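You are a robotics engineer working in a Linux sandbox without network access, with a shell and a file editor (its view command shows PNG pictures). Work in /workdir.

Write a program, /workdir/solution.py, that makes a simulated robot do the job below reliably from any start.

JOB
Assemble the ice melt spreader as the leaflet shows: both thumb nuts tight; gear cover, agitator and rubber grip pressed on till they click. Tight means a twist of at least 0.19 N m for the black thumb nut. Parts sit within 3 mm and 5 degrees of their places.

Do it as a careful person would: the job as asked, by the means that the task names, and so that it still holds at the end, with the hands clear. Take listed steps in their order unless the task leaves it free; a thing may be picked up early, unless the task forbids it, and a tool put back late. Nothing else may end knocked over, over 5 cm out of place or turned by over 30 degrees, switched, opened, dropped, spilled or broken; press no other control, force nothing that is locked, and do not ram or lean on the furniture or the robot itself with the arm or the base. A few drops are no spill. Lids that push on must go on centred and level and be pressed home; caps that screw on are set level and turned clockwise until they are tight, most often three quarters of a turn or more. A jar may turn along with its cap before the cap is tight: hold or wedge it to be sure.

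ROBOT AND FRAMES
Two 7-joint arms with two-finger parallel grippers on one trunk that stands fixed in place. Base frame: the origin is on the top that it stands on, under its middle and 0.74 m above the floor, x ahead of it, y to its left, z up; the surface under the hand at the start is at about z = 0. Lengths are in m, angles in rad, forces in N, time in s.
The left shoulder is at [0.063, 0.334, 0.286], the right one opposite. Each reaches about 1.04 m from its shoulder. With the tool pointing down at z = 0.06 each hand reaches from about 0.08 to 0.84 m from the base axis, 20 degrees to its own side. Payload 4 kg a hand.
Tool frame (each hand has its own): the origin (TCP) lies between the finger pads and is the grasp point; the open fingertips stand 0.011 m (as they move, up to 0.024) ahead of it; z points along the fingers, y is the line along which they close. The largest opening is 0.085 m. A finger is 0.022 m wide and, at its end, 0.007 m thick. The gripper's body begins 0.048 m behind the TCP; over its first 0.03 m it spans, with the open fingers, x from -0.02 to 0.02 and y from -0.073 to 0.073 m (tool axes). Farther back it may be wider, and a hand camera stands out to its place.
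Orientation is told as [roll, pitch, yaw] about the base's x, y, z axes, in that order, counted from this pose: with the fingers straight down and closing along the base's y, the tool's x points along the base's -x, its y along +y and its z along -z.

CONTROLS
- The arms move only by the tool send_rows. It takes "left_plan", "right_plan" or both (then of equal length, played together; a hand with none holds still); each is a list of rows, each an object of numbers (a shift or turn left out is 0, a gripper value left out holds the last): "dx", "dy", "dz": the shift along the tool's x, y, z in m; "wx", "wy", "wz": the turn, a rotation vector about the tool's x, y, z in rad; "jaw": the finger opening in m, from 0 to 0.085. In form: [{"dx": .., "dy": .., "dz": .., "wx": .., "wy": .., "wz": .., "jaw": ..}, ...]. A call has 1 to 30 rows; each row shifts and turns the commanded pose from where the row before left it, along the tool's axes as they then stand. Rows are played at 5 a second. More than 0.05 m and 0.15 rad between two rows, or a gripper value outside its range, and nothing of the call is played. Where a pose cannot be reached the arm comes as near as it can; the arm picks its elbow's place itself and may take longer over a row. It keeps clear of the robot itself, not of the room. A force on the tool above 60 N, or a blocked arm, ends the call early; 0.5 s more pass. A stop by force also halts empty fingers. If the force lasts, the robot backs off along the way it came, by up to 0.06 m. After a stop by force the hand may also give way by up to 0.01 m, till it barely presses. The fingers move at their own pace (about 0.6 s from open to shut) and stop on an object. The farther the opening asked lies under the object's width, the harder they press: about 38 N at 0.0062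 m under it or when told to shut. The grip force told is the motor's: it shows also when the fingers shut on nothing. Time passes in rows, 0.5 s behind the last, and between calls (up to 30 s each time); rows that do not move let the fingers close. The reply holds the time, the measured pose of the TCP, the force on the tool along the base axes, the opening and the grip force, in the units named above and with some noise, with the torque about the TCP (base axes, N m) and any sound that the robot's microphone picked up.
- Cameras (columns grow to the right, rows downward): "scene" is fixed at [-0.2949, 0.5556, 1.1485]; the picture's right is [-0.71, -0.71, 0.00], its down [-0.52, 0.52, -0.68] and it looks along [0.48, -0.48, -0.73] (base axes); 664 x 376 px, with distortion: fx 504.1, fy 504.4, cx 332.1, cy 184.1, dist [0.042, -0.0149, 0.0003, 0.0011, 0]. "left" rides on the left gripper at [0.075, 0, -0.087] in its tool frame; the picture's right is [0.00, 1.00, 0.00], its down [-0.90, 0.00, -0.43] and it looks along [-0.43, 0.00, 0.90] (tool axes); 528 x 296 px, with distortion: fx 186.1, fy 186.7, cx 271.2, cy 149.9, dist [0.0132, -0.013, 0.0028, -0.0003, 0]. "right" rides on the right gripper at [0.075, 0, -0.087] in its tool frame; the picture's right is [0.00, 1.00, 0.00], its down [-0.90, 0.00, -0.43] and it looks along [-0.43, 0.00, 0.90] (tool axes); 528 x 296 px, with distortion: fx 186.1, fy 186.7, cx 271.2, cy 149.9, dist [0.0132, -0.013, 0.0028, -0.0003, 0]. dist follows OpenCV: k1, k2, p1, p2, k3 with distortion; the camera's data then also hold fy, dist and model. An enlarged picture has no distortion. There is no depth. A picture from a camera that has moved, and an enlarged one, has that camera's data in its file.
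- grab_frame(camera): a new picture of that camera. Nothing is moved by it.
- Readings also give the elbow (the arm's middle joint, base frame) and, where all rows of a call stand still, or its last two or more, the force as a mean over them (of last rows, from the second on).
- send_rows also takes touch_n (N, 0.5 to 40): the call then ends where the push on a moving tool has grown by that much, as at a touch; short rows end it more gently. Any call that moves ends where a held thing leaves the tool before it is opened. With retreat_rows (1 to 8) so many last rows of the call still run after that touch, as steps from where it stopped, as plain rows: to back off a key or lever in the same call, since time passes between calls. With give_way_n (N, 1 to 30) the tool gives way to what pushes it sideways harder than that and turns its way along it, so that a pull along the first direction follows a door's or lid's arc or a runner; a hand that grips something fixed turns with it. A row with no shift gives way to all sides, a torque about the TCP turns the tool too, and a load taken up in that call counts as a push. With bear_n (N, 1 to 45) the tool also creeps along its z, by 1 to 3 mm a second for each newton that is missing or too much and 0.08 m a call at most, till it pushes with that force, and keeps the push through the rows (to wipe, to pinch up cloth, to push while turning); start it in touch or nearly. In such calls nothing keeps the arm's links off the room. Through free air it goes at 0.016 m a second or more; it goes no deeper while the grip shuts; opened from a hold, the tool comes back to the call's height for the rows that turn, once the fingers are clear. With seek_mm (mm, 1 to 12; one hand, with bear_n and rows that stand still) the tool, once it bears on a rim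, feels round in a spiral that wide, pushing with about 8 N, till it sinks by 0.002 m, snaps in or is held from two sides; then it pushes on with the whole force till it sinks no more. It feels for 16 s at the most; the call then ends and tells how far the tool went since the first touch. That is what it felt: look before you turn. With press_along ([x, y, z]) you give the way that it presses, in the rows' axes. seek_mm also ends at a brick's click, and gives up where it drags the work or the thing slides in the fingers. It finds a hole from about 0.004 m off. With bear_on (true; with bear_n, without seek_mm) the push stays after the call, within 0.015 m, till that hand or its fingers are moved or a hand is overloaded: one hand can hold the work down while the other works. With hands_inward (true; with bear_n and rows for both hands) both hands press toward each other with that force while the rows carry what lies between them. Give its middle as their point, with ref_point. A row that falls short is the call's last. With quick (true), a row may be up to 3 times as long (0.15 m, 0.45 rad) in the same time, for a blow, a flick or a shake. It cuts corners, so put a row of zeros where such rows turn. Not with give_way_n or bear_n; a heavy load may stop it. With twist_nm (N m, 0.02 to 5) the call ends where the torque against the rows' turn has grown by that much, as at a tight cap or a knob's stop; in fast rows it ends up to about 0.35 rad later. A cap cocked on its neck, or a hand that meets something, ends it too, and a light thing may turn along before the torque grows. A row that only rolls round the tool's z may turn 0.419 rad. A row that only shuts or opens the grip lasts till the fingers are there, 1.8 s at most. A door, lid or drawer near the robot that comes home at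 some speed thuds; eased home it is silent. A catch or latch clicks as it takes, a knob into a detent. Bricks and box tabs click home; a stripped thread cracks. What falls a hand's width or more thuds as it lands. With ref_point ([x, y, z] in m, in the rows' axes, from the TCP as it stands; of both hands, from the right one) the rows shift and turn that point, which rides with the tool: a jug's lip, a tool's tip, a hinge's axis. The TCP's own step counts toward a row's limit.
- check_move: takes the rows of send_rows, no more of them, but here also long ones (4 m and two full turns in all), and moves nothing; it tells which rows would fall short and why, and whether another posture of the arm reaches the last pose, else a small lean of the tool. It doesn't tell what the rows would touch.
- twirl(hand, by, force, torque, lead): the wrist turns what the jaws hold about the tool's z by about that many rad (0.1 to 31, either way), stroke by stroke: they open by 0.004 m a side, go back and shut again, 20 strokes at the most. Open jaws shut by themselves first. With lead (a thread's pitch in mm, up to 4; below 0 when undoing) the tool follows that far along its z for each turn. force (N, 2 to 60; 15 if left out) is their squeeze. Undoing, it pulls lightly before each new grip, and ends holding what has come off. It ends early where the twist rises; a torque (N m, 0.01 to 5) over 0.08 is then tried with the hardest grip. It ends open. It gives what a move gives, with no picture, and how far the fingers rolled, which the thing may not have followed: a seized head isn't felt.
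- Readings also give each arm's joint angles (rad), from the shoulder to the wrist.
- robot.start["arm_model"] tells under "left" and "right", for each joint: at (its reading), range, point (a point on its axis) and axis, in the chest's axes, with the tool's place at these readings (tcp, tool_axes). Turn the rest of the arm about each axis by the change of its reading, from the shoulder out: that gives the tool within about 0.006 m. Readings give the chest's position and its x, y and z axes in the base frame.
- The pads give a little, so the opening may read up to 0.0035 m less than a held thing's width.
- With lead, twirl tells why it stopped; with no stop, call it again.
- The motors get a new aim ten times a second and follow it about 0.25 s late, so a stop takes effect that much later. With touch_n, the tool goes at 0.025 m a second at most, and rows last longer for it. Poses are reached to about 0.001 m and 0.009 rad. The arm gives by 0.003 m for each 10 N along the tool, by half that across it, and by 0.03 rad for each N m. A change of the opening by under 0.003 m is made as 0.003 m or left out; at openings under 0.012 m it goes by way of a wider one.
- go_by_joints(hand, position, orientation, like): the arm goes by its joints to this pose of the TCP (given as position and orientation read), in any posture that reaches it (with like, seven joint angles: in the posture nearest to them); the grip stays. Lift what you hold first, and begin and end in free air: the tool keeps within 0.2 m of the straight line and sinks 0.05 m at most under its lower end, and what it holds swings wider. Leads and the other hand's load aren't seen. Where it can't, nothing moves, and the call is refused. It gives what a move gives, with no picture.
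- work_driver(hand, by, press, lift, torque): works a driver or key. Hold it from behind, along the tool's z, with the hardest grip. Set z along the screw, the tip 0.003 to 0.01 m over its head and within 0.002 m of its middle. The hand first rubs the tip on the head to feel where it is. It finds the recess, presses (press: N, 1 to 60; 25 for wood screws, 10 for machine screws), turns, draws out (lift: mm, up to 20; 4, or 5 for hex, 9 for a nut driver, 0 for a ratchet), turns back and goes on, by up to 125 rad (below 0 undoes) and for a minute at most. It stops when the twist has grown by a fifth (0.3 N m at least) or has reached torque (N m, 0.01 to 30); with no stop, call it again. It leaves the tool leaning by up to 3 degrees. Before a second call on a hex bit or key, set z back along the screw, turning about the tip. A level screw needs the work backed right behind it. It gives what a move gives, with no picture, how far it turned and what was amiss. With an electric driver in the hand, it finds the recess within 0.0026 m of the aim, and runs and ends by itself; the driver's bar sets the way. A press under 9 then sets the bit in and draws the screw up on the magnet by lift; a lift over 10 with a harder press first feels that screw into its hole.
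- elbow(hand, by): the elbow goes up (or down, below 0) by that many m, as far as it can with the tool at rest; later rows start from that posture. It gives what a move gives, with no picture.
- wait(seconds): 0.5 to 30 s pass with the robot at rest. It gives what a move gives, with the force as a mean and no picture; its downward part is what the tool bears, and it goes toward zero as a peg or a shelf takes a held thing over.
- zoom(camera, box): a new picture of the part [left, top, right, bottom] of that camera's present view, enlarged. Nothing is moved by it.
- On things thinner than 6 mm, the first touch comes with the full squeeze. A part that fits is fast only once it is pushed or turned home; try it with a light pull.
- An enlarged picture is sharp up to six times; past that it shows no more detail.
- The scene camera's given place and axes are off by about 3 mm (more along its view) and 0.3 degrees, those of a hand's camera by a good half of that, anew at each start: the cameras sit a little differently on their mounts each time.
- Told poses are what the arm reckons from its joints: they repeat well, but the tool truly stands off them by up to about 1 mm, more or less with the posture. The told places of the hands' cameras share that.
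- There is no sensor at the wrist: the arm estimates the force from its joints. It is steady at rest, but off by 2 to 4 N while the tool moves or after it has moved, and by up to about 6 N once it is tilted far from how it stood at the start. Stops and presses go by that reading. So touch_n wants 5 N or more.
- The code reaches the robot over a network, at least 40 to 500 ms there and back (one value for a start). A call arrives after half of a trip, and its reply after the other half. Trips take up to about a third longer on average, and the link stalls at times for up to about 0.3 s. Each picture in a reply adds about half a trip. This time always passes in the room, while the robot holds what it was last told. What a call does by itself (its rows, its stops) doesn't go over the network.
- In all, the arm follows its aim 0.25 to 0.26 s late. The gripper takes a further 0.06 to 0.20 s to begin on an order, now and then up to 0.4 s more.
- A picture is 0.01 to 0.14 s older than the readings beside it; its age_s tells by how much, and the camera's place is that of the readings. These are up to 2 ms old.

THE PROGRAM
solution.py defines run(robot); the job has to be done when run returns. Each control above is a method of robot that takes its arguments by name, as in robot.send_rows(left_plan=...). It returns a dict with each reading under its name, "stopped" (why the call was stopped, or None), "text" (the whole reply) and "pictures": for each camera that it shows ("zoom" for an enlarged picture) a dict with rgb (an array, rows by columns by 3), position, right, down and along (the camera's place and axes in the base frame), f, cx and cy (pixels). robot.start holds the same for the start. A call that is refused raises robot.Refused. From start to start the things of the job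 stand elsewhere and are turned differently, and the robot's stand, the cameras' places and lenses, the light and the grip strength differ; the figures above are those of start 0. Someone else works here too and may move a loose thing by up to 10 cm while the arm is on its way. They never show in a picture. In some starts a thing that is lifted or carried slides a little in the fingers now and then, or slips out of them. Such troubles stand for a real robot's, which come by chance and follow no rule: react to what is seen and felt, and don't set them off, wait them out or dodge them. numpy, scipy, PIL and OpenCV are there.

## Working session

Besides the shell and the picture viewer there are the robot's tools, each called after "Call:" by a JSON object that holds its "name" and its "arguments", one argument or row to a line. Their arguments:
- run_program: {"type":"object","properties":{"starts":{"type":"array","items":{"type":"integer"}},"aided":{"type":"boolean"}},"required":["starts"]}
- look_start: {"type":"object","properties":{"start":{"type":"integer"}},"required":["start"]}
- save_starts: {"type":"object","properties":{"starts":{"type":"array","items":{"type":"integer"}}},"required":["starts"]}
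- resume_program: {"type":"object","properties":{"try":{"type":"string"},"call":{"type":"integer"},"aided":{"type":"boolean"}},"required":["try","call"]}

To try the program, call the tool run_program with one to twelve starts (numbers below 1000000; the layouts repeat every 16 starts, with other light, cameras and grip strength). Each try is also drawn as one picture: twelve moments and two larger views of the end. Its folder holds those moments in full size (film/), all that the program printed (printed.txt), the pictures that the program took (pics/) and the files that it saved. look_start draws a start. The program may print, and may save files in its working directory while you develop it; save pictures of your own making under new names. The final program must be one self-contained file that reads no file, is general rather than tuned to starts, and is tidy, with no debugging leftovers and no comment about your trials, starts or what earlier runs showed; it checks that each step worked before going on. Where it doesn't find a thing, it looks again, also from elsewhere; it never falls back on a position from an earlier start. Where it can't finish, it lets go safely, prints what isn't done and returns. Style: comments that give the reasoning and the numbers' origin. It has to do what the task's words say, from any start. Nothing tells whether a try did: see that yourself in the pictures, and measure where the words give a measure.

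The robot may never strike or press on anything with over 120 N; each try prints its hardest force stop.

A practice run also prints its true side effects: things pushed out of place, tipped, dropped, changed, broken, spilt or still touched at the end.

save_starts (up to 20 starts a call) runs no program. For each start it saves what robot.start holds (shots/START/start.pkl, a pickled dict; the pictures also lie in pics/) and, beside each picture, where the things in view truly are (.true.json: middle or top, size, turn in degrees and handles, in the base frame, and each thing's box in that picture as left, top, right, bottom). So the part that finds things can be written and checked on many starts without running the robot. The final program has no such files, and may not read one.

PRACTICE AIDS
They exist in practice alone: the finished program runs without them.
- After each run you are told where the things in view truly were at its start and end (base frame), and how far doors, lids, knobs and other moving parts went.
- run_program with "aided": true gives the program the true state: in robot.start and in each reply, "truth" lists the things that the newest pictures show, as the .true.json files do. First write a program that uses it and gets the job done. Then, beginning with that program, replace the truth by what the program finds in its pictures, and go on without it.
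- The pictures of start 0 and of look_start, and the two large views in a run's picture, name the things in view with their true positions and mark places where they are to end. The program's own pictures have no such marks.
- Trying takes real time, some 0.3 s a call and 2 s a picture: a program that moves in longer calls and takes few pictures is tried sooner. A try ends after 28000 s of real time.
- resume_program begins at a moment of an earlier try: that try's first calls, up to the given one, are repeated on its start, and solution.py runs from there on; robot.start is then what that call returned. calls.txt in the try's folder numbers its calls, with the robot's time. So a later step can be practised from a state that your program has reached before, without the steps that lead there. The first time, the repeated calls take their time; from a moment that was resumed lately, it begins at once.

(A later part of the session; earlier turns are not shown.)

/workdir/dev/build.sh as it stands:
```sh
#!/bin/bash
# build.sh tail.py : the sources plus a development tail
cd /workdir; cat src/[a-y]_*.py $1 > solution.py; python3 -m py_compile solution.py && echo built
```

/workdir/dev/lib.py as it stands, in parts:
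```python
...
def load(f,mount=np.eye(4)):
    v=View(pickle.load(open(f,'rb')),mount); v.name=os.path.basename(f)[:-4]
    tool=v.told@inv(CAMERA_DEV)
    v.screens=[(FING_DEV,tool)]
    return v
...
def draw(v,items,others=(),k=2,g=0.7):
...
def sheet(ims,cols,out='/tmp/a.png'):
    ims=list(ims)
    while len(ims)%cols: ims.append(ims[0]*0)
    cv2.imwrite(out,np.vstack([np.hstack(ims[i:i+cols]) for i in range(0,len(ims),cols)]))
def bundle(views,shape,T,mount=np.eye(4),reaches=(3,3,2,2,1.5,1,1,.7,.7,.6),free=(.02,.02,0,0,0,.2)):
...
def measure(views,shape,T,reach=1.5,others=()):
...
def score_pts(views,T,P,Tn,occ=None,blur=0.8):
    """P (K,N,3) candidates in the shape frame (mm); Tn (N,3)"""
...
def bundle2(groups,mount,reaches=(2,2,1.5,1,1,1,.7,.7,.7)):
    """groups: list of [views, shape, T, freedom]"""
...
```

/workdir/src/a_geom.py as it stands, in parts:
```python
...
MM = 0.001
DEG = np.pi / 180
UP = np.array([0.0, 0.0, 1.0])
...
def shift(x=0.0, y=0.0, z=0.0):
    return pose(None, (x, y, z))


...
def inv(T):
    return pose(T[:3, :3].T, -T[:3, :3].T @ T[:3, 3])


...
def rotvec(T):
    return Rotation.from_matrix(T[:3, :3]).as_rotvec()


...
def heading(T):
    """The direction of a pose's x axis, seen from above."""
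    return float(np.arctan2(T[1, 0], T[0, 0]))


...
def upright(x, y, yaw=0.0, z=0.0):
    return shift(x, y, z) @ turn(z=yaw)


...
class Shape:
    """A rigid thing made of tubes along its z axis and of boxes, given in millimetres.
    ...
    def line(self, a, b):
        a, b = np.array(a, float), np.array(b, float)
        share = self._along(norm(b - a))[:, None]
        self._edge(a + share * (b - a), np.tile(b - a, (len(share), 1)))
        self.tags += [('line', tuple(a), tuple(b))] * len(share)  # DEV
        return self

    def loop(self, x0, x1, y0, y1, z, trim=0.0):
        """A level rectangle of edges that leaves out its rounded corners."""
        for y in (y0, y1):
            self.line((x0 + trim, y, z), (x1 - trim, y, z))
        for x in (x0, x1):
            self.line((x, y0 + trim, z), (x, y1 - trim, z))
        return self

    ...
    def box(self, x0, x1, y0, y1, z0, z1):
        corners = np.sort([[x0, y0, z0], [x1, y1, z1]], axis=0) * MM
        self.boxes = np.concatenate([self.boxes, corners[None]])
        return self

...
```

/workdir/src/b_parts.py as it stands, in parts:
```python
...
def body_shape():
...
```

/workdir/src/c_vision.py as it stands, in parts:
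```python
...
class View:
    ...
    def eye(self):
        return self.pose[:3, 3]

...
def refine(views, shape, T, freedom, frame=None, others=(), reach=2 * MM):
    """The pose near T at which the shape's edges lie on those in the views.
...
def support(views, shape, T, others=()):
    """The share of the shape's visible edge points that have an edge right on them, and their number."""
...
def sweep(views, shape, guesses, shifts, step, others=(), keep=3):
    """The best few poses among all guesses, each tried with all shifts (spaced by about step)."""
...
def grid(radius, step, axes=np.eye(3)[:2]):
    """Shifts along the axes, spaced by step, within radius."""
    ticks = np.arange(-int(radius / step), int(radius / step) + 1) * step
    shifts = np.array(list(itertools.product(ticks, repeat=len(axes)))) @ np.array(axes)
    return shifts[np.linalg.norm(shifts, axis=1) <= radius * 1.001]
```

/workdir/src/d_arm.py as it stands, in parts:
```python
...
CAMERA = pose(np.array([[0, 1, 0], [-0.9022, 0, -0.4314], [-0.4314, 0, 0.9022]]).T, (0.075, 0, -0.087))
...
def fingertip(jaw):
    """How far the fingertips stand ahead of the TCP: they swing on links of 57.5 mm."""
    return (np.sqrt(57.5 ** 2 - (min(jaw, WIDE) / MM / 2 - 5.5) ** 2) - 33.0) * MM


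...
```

```bash
cd /workdir; cat > dev/t3.py <<'EOF'
exec(open('/workdir/dev/lib.py').read())
S=body_shape(); ims=[]; out={}
for d in sorted(glob.glob('runs/009_*')):
    t=pickle.load(open(d+'/truth.pkl','rb'))['spreader body']
    for h in ('left','right'):
        V=[load(f) for f in sorted(glob.glob(f'{d}/{h}_b?.pkl'))]
        T=upright(*t['centre'][:2],t['yaw']*DEG)@shift(.026)
        # start each view from its own best shift
        T,m=bundle(V,S,T,reaches=(5,4,4,3,3,2,2,1.5,1,1,.7,.7),free=(.02,.02,.001,0,0,.2))
        print(d[-2:],h,len(V),np.round(T[:3,3]/MM,1),'%.2f'%(heading(T)/DEG),np.round(m[:3,3]/MM,1),np.round(rotvec(m)/DEG,2),'%.2f'%support(V,S,T)[0],'rms %.2f'%np.sqrt(np.mean([(refine([v],S,T,(.003,.003,0,0,0,.02))[:2,3]-T[:2,3])**2 for v in V])/MM**2))
        F=[load(f'{d}/{h}_f{i}.pkl',m) for i in (0,1)]; out[d,h]=m
        if len(ims)<4:
            for v in F: v.screens=[]; ims.append(draw(v,[(Shape(1).box(-11,11,42.6,50,-26,11).box(-11,11,-42.6,-50,-26,11).loop(-11,11,42.6,50,11).loop(-11,11,-42.6,-50,11).line((11,42.6,11),(11,42.6,-26)).line((11,-42.6,11),(11,-42.6,-26)).line((-11,42.6,11),(-11,42.6,-26)).line((-11,-42.6,11),(-11,-42.6,-26)),v.told@inv(CAMERA))],k=1.2))
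pickle.dump(out,open('/tmp/mounts.pkl','wb'))
sheet(ims,2)
EOF
python3 dev/t3.py
cat > dev/tail1.py <<'EOF'
def run(robot):
    h='left'; r=robot.start
    def show(l,r): print(l,np.round((np.array(r[h+'_position'])-p0)/MM,1).tolist(),np.round(np.array(r[h+'_orientation'])*1000).astype(int).tolist(),end='; ')
    p0=np.array(r[h+'_position'])
    for k,v,n in (('dx',0.0003,8),('dx',-0.0003,5),('dz',0.0003,6),('wy',0.003,7)):
        for i in range(n): show(k,robot.send_rows(left_plan=[{k:v}]))
        show('still',robot.send_rows(left_plan=[{}]*3)); print()
    show('big',robot.send_rows(left_plan=[{'dz':.04}]));show('still',robot.send_rows(left_plan=[{}]));show('still',robot.send_rows(left_plan=[{}]))
    show('big',robot.send_rows(left_plan=[{'dz':-.04},{},{}]));show('still',robot.send_rows(left_plan=[{}]))
EOF
dev/build.sh dev/tail1.py
```

```text
32 left 5 [ 308.8 -221.6   -1.2] -92.46 [-1.2 -2.3 -2. ] [ 0.05 -0.12  0.45] 0.93 rms 0.08
32 right 6 [ 3.085e+02 -2.235e+02  3.000e-01] -92.25 [2.  1.7 1.3] [ 0.07  0.06 -0.14] 0.90 rms 0.08
41 left 5 [379.9 -65.3  -2.1] 4.30 [ 0.1 -2.5 -1.3] [0.09 0.05 0.11] 0.90 rms 0.07
41 right 6 [ 3.778e+02 -6.640e+01  2.000e-01] 4.50 [-1.8  0.2  0.6] [ 0.02  0.04 -0.51] 0.92 rms 0.15
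58 left 5 [ 391.8 -193.2   -1.2] -109.33 [-1.  -0.4  1.7] [-0.21 -0.14  0.  ] 0.91 rms 0.11
58 right 6 [ 390.7 -193.4   -2.3] -109.06 [-1.8 -0.3 -0.3] [ 0.01  0.03 -0.17] 0.88 rms 0.07
built
```

View /tmp/a.png

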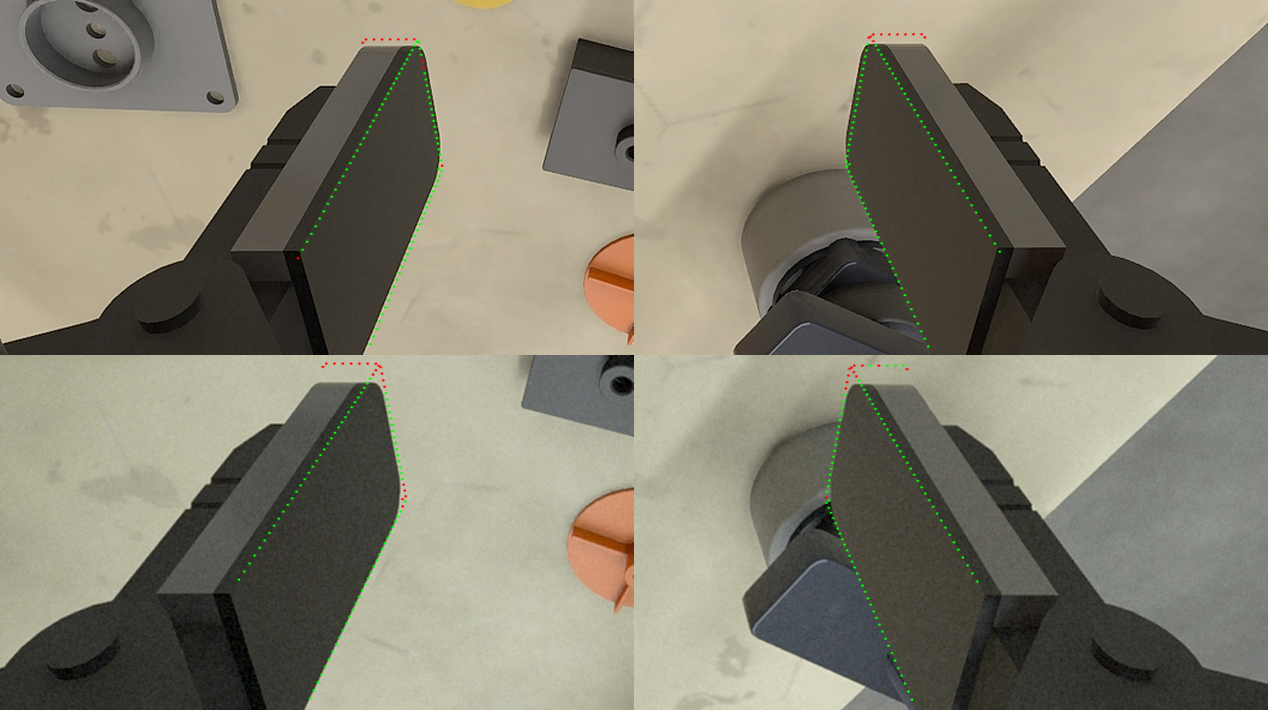

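Call:
{"name": "run_program", "arguments": {
  "starts": [0],
  "aided": true
}}

```text
start 0: the program ran to its end; ended at 33 s after 35 calls; force stops 0; side effects: none; picture: runs/010_start0/film.png
truly, at the start (base frame, m): spreader body middle [0.309, -0.196, 0.061], turned -92.0 degrees; gear spindle middle [0.467, -0.07, 0.064], turned -58.0 degrees; gear crank middle [0.263, -0.377, 0.025], turned 137.0 degrees; spinner disc middle [0.167, 0.142, 0.011], turned 95.0 degrees; hopper deck middle [0.501, 0.118, 0.009], turned 27.0 degrees; flow disc middle [0.347, -0.012, 0.01], turned 160.0 degrees; hopper middle [0.523, -0.592, 0.04], turned 112.0 degrees; lump sieve middle [0.305, -0.511, 0.012], turned -122.0 degrees; gear cover middle [0.242, 0.029, 0.018], turned 12.0 degrees; black thumb nut middle [0.502, -0.167, 0.008], turned 109.0 degrees; black thumb nut middle [0.139, -0.34, 0.008], turned -110.0 degrees; agitator middle [0.432, -0.142, 0.009], turned -160.0 degrees; rubber grip middle [0.216, -0.149, 0.015], turned -89.0 degrees; spindle holder middle [0.467, -0.07, 0.008], turned -58.0 degrees; crank rest middle [0.46, -0.397, 0.027], turned -90.0 degrees; spreader leaflet middle [0.633, -0.212, 0.133], turned -90.0 degrees
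truly, at the end (base frame, m): spreader body middle [0.309, -0.196, 0.061], turned -92.0 degrees; gear spindle middle [0.467, -0.07, 0.064], turned -58.0 degrees; gear crank middle [0.263, -0.377, 0.025], turned 137.0 degrees; spinner disc middle [0.167, 0.142, 0.011], turned 95.0 degrees; hopper deck middle [0.501, 0.118, 0.009], turned 27.0 degrees; flow disc middle [0.347, -0.012, 0.01], turned 160.0 degrees; hopper middle [0.523, -0.592, 0.04], turned 112.0 degrees; lump sieve middle [0.305, -0.511, 0.012], turned -122.0 degrees; gear cover middle [0.242, 0.029, 0.018], turned 12.0 degrees; black thumb nut middle [0.502, -0.167, 0.008], turned 109.0 degrees; black thumb nut middle [0.139, -0.34, 0.008], turned -110.0 degrees; agitator middle [0.432, -0.142, 0.009], turned -160.0 degrees; rubber grip middle [0.216, -0.149, 0.015], turned -89.0 degrees; spindle holder middle [0.467, -0.07, 0.008], turned -58.0 degrees; crank rest middle [0.46, -0.397, 0.027], turned -90.0 degrees; spreader leaflet middle [0.633, -0.212, 0.133], turned -90.0 degrees
dx [0.0, 0.0, 0.1] [2, 0, 0]; dx [0.0, 0.0, 0.0] [2, 0, 0]; dx [-1.5, -0.3, 0.0] [2, 0, 0]; dx [-1.4, -0.3, -0.1] [2, 0, 0]; dx [-1.4, -0.3, -0.1] [2, 0, 0]; dx [-1.4, -0.3, -0.1] [2, 0, 0]; dx [-1.4, -0.3, -0.1] [2, 0, 0]; dx [-3.0, -0.3, 0.1] [2, -2, 0]; still [-2.9, -0.3, -0.1] [2, 0, 0]; 
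dx [-2.9, -0.3, 0.0] [2, 0, 0]; dx [-1.2, 0.0, -0.2] [2, 0, 0]; dx [-1.3, -0.1, -0.1] [2, 0, 0]; dx [-1.3, -0.1, -0.1] [2, 0, 0]; dx [-1.3, -0.1, -0.2] [2, 0, 0]; still [-1.3, -0.1, -0.2] [2, 0, 0]; 
dz [-1.3, -0.1, -0.1] [2, 0, 0]; dz [-1.3, -0.1, -0.1] [2, 0, 0]; dz [-1.2, 0.0, -1.2] [2, 0, 0]; dz [-1.2, -0.1, -1.1] [2, 0, 0]; dz [-1.2, -0.1, -1.2] [2, 0, 0]; dz [-1.3, -0.1, -2.1] [2, 0, 0]; still [-1.3, -0.2, -2.1] [2, 0, 0]; 
wy [-1.3, -0.1, -2.1] [2, 0, 0]; wy [-1.3, -0.1, -2.1] [2, 0, 0]; wy [-1.1, -0.2, -2.4] [2, 12, 0]; wy [-1.1, -0.1, -2.1] [2, 12, 0]; wy [-1.1, -0.1, -2.1] [2, 12, 0]; wy [-1.1, -0.1, -2.1] [2, 12, 0]; wy [-0.8, 0.2, -1.7] [2, 21, -2]; still [-0.8, 0.3, -1.6] [2, 20, -2]; 
big [-1.7, 0.4, -42.2] [2, 20, -2]; still [-1.8, 0.2, -41.8] [2, 20, -2]; still [-1.8, 0.2, -41.8] [2, 20, -2]; big [-0.8, -0.4, -1.5] [2, 20, -2]; still [-0.7, -0.3, -1.8] [2, 20, -2];
```

```bash
cd /workdir; cat > dev/tail1.py <<'EOF'
def run(robot):
    h='left'; r=robot.start
    def show(l,r): print(l,*np.round((np.array(r[h+'_position'])-p0)/MM,1).tolist(),'|',*np.round(np.array(r[h+'_orientation'])*1000).astype(int).tolist(),end='; ')
    p0=np.array(r[h+'_position'])
    for i in range(8): show('',robot.send_rows(left_plan=[{'dz':-.004},{'dz':.004,'dx':.0003},{}]))
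    print()
    for i in range(8): show('',robot.send_rows(left_plan=[{'dz':-.012},{},{'dz':.012,'dx':-.0003},{}]))
    print()
    for i in range(6): show('',robot.send_rows(left_plan=[{'wz':-.04},{'wz':.04,'wy':.003},{}]))
    print()
    for i in range(8): show('',robot.send_rows(left_plan=[{'dz':.0015}]))
    print()
    for i in range(8): show('',robot.send_rows(left_plan=[{'dy':.0003}]))
    print()
    for i in range(8):
        show('',robot.go_by_joints(hand=h,position=(p0+[i*.0003,0,0]).tolist(),orientation=[0,i*.002,0]))
EOF
dev/build.sh dev/tail1.py
```

```text
built
```

Call:
{"name": "run_program", "arguments": {
  "starts": [0],
  "aided": true
}}

```text
start 0: the program ran to its end; ended at 51 s after 46 calls; force stops 0; side effects: none; picture: runs/011_start0/film.png
truly, at the start (base frame, m): spreader body middle [0.309, -0.196, 0.061], turned -92.0 degrees; gear spindle middle [0.467, -0.07, 0.064], turned -58.0 degrees; gear crank middle [0.263, -0.377, 0.025], turned 137.0 degrees; spinner disc middle [0.167, 0.142, 0.011], turned 95.0 degrees; hopper deck middle [0.501, 0.118, 0.009], turned 27.0 degrees; flow disc middle [0.347, -0.012, 0.01], turned 160.0 degrees; hopper middle [0.523, -0.592, 0.04], turned 112.0 degrees; lump sieve middle [0.305, -0.511, 0.012], turned -122.0 degrees; gear cover middle [0.242, 0.029, 0.018], turned 12.0 degrees; black thumb nut middle [0.502, -0.167, 0.008], turned 109.0 degrees; black thumb nut middle [0.139, -0.34, 0.008], turned -110.0 degrees; agitator middle [0.432, -0.142, 0.009], turned -160.0 degrees; rubber grip middle [0.216, -0.149, 0.015], turned -89.0 degrees; spindle holder middle [0.467, -0.07, 0.008], turned -58.0 degrees; crank rest middle [0.46, -0.397, 0.027], turned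 -90.0 degrees; spreader leaflet middle [0.633, -0.212, 0.133], turned -90.0 degrees
truly, at the end (base frame, m): spreader body middle [0.309, -0.196, 0.061], turned -92.0 degrees; gear spindle middle [0.467, -0.07, 0.064], turned -58.0 degrees; gear crank middle [0.263, -0.377, 0.025], turned 137.0 degrees; spinner disc middle [0.167, 0.142, 0.011], turned 95.0 degrees; hopper deck middle [0.501, 0.118, 0.009], turned 27.0 degrees; flow disc middle [0.347, -0.012, 0.01], turned 160.0 degrees; hopper middle [0.523, -0.592, 0.04], turned 112.0 degrees; lump sieve middle [0.305, -0.511, 0.012], turned -122.0 degrees; gear cover middle [0.242, 0.029, 0.018], turned 12.0 degrees; black thumb nut middle [0.502, -0.167, 0.008], turned 109.0 degrees; black thumb nut middle [0.139, -0.34, 0.008], turned -110.0 degrees; agitator middle [0.432, -0.142, 0.009], turned -160.0 degrees; rubber grip middle [0.216, -0.149, 0.015], turned -89.0 degrees; spindle holder middle [0.467, -0.07, 0.008], turned -58.0 degrees; crank rest middle [0.46, -0.397, 0.027], turned -90.0 degrees; spreader leaflet middle [0.633, -0.212, 0.133], turned -90.0 degrees
 0.2 0.1 -0.1 | 2 0 0;  -0.6 0.4 0.1 | 2 0 0;  -1.3 -0.3 -0.1 | 2 0 0;  -1.2 -0.1 0.0 | 2 0 0;  -1.1 -0.1 0.4 | 2 0 0;  -1.8 -0.8 -0.3 | 4 0 0;  -2.1 -0.5 0.5 | 2 0 0;  -2.0 -0.4 0.0 | 2 0 0; 
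 -2.0 -0.3 0.0 | 2 0 0;  -2.2 -0.4 -0.3 | 2 0 0;  -1.4 0.4 0.2 | 2 0 0;  -1.0 -0.2 0.2 | 2 0 0;  -1.0 -0.1 0.3 | 2 0 0;  -1.2 0.0 0.2 | 2 0 0;  -0.7 -0.6 0.6 | 2 0 0;  -0.3 -0.1 0.1 | 2 0 0; 
 -0.2 0.0 -0.1 | 2 0 2;  -0.1 0.1 -0.4 | 2 0 0;  -0.3 -0.4 -0.4 | 2 7 -2;  -0.3 -0.2 -0.3 | 2 7 0;  0.1 0.3 0.3 | -2 12 -2;  -0.5 -0.4 0.1 | 5 17 4; 
 -0.6 -0.4 -1.3 | 5 17 4;  -0.3 -0.4 -3.0 | 5 17 4;  -0.4 -0.6 -4.2 | 5 17 4;  -0.1 -0.4 -5.8 | 5 17 4;  -0.2 -0.5 -7.5 | 5 17 4;  -0.2 -0.7 -8.6 | 5 17 4;  -0.3 -0.7 -10.3 | 5 17 4;  -0.3 -0.7 -12.2 | 5 17 4; 
 0.4 0.1 -12.3 | 5 17 4;  0.4 0.1 -12.4 | 5 17 4;  -0.3 0.7 -12.4 | 5 17 4;  -0.2 0.7 -12.4 | 5 17 4;  -0.2 0.7 -12.4 | 5 17 4;  0.5 1.5 -12.3 | 5 17 4;  0.4 1.5 -12.4 | 5 17 4;  -0.4 2.3 -12.3 | 5 17 4; 
 0.0 0.5 -0.3 | 2 2 4;  -0.2 0.4 -0.7 | 2 2 4;  0.7 -0.5 0.3 | 2 2 4;  0.6 -0.4 0.4 | 2 2 4;  0.8 -0.2 0.5 | -4 9 2;  1.6 0.5 0.2 | -4 9 2;  1.6 0.4 0.2 | -4 9 2;  2.1 0.0 -0.4 | 3 16 2;
```

```bash
cd /workdir; cat > dev/t3.py <<'EOF'
exec(open('/workdir/dev/lib.py').read())
def pad_shape(jaw):
    half,tip=jaw/MM/2,fingertip(jaw)/MM
    s=Shape(1.0)
    for side in (-1,1):
        y=side*half
        s.line((-8,y,tip-0.3),(8,y,tip-0.3)).line((-11,y,tip-4),(-11,y,tip-24))
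        s.line((11,y+side*2.5,tip-0.3),(11,y+side*6.5,tip-0.3)).line((11,y+side*1.3,tip-4),(11,y+side*1.3,tip-36))
        s.line((11,y+side*7.4,tip-4),(11,y+side*7.4,tip-36)).line((11,y+side*2,tip-37.5),(11,y+side*7,tip-37.5))
    return s
S=body_shape(); out=pickle.load(open('/tmp/mounts.pkl','rb')); PS=pad_shape(.0852); ALL=[];ims=[]
for d in sorted(glob.glob('runs/009_*')):
    t=pickle.load(open(d+'/truth.pkl','rb'))['spreader body']
    for h in ('left','right'):
        V=[load(f) for f in sorted(glob.glob(f'{d}/{h}_b?.pkl'))]
        F=[load(f'{d}/{h}_f{i}.pkl') for i in (0,1)]
        for v in F: v.screens=[]
        tool=F[0].told@inv(CAMERA)
        # fingers alone: move the pads instead of the camera
        Tp=sweep(F,PS,[tool],grid(.007,.0007,np.eye(3)),.0007)[0]
        Tp=refine(F,PS,Tp,(.003,.003,.003,.002,.002,.002),frame=F[0].told,reach=.7*MM)
        mf=inv(F[0].told)@tool@inv(Tp)@F[0].told
        T=upright(*t['centre'][:2],t['yaw']*DEG)@shift(.026)
        T,m=bundle(V,S,T,mf,reaches=(4,3,3,2,2,1.5,1),free=(.02,.02,.001,0,0,.2))
        G=[[V,S,T,np.array((.02,.02,.003,0,0,.2))],[F,PS,tool,np.zeros(6)]]
        m=bundle2(G,mf,(1,1,.7,.7,.5,.5,.5))
        for v in V: v.pose=v.told@mf
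        Ts=[refine([v],S,G[0][2],(.003,.003,.001,0,0,.02)) for v in V]
        print(d[-2:],h,np.round(mf[:3,3]/MM,1),np.round(rotvec(mf)/DEG,2),'joint',np.round(m[:3,3]/MM,1),np.round(rotvec(m)/DEG,2),'z %.1f'%(G[0][2][2,3]/MM),'spread',np.round(np.std([t_[:3,3] for t_ in Ts],0)/MM,2),'%.2f'%support(F,PS,tool)[0])
        for v in F: v.pose=inv(tool)@v.pose; ALL.append(v)
measure(ALL,PS,np.eye(4),.8)
EOF
python3 dev/t3.py
```

```text
32 left [-1.6 -1.4 -3.2] [-0.05  0.07  0.21] joint [-1.  -1.  -3.3] [ 0.23 -0.13  0.35] z 0.4 spread [0.51 0.43 0.14] 0.72
32 right [3.3 1.3 1.3] [ 0.11 -0.37 -0.08] joint [2.7 1.  1.4] [-0.09 -0.14 -0.19] z -0.0 spread [0.44 0.43 0.22] 0.67
41 left [ 1.  -1.8 -3.1] [ 0.   -0.3  -0.09] joint [ 0.7 -1.7 -3.2] [ 0.06 -0.1  -0.04] z -0.1 spread [0.33 0.4  0.27] 0.61
41 right [-1.3  0.2  0.9] [-0.04 -0.14 -0.26] joint [-1.8  0.3  0.9] [ 0.08  0.   -0.43] z -0.1 spread [0.24 0.32 0.14] 0.72
58 left [-1.2  0.4  1. ] [-0.14 -0.09 -0.04] joint [-1.1  0.4  1. ] [-0.09 -0.11  0.01] z -0.2 spread [0.11 0.17 0.16] 0.72
58 right [-1.7  0.6 -2.1] [-0.08 -0.07  0.08] joint [-2.   1.  -2.2] [ 0.1   0.01 -0.01] z -0.1 spread [0.35 0.29 0.38] 0.74
line (-8,-42.6,10.7) (8,-42.6,10.7) d 0.0 0.1 0.1 n 96 ok 0.97
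line (-11,-42.6,7) (-11,-42.6,-13) d -0.3 -0.1 0.0 n 120 ok 1.00
line (11,-45.1,10.7) (11,-49.1,10.7) d 0.1 0.0 0.1 n 24 ok 0.04
line (11,-43.9,7) (11,-43.9,-25) d 0.5 0.3 -0.0 n 192 ok 1.00
line (11,-50,7) (11,-50,-25) d -0.0 0.0 -0.0 n 192 ok 0.19
line (11,-44.6,-26.5) (11,-49.6,-26.5) d -0.4 0.0 0.2 n 30 ok 0.90
line (-8,42.6,10.7) (8,42.6,10.7) d -0.0 0.5 1.4 n 96 ok 0.67
line (-11,42.6,7) (-11,42.6,-13) d 0.5 -0.3 -0.0 n 120 ok 0.70
line (11,45.1,10.7) (11,49.1,10.7) d -0.2 -0.0 -0.1 n 24 ok 0.04
line (11,43.9,7) (11,43.9,-25) d -0.6 0.5 -0.0 n 192 ok 0.68
line (11,50,7) (11,50,-25) d 0.3 -0.2 0.0 n 192 ok 0.35
line (11,44.6,-26.5) (11,49.6,-26.5) d 0.2 -0.0 -0.3 n 30 ok 0.77
```

```bash
cd /workdir; cat > dev/t3.py <<'EOF'
exec(open('/workdir/dev/lib.py').read())
S=body_shape(); out=pickle.load(open('/tmp/mounts.pkl','rb'));ims=[]
def peaks1(V,f,us,Tn,n=3):
    us=np.arange(*us,.05); sc=score_pts(V,np.eye(4),np.array([f(u) for u in us]),np.tile(Tn,(12,1)),blur=.7)
    i=[k for k in np.argsort(-sc) if sc[k]==sc[max(0,k-6):k+7].max()][:n]
    return ' '.join('%.2f(%d)'%(us[k],sc[k]*10) for k in sorted(i) if sc[k]>.25)
L=lambda a,b:np.linspace(a,b,12)
for d in sorted(glob.glob('runs/009_*'))[:3]:
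    t=pickle.load(open(d+'/truth.pkl','rb'))['spreader body']
    for h in ('left','right'):
        V=[load(f) for f in sorted(glob.glob(f'{d}/{h}_b?.pkl'))]
        T=upright(*t['centre'][:2],t['yaw']*DEG)@shift(.026)
        T,m=bundle(V,S,T,out[d,h],reaches=(4,3,3,2,2,1.5,1,1,.7),free=(.02,.02,0,0,0,.2))
        print(d[-2:],h,np.round(m[:3,3]/MM,1),np.round(rotvec(m)/DEG,2))
        for i,sg in ((0,-1),(1,1)):
            v=load(f'{d}/{h}_f{i}.pkl',m); v.screens=[]; v.pose=CAMERA@m
            print('  near y',peaks1([v],lambda u:L((11,sg*u,7),(11,sg*u,-25)),(41,52),UP),'| far x',peaks1([v],lambda u:L((u,sg*42.6,7),(u,sg*42.6,-10)),(-14,-8),UP,1),'| tip y',peaks1([v],lambda u:L((-8,sg*u,11),(8,sg*u,11)),(41,44),(1,0,0),1),
              '| tip z',peaks1([v],lambda u:L((11,sg*45,u),(11,sg*49,u)),(6,14),(0,1,0),1),'| root z',peaks1([v],lambda u:L((11,sg*45,u),(11,sg*49,u)),(-30,-24),(0,1,0),1))
EOF
python3 dev/t3.py
```

```text
32 left [-1.2 -1.8 -3.1] [ 0.05 -0.12  0.46]
  near y 42.85(5) 44.45(7) 49.50(8) | far x -10.25(9) | tip y 42.65(8) | tip z 8.30(8) | root z -25.75(8)
  near y 42.55(4) 44.15(7) 49.10(7) | far x -11.25(6) | tip y 42.45(8) | tip z 7.60(8) | root z -26.20(8)
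32 right [2.  1.6 1.5] [ 0.07  0.06 -0.15]
  near y 44.10(6) 49.10(7) | far x -11.00(9) | tip y 42.85(8) | tip z 6.80(8) | root z -26.90(8)
  near y 42.55(3) 44.15(7) 49.20(6) | far x -10.95(4) | tip y 42.80(5) | tip z 6.95(8) | root z -26.90(8)
41 left [ 0.1 -1.5 -3.2] [0.08 0.06 0.12]
  near y 42.85(4) 44.40(7) 49.50(7) | far x -10.35(9) | tip y 42.90(8) | tip z 7.50(8) | root z -26.40(8)
  near y 42.65(4) 44.20(7) 49.25(7) | far x -10.80(9) | tip y 42.75(8) | tip z 7.45(8) | root z -26.55(8)
41 right [-1.8  0.1  0.8] [ 0.02  0.04 -0.52]
  near y 42.45(4) 44.05(6) 49.00(6) | far x -11.35(8) | tip y 42.60(7) | tip z 6.95(7) | root z -26.65(7)
  near y 42.65(3) 44.25(7) 49.25(7) | far x -10.70(9) | tip y 42.60(8) | tip z 7.65(8) | root z -26.25(8)
58 left [-1.   0.1  0.7] [-0.22 -0.14  0.  ]
  near y 42.50(5) 44.05(7) 49.15(7) | far x -11.05(6) | tip y 42.65(7) | tip z 7.15(7) | root z -26.50(8)
  near y 42.70(3) 44.30(7) 49.30(7) | far x -10.65(8) | tip y 42.80(8) | tip z 7.25(8) | root z -26.55(8)
58 right [-1.8  0.6 -2.3] [ 0.01  0.03 -0.18]
  near y 42.30(5) 43.80(7) 48.80(6) | far x -11.65(8) | tip y 42.45(7) | tip z 6.45(5) | root z -26.80(7)
  near y 42.80(3) 44.40(7) 49.50(7) | far x -10.15(9) | tip y 42.90(8) | tip z 7.55(8) | root z -26.40(8)
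```

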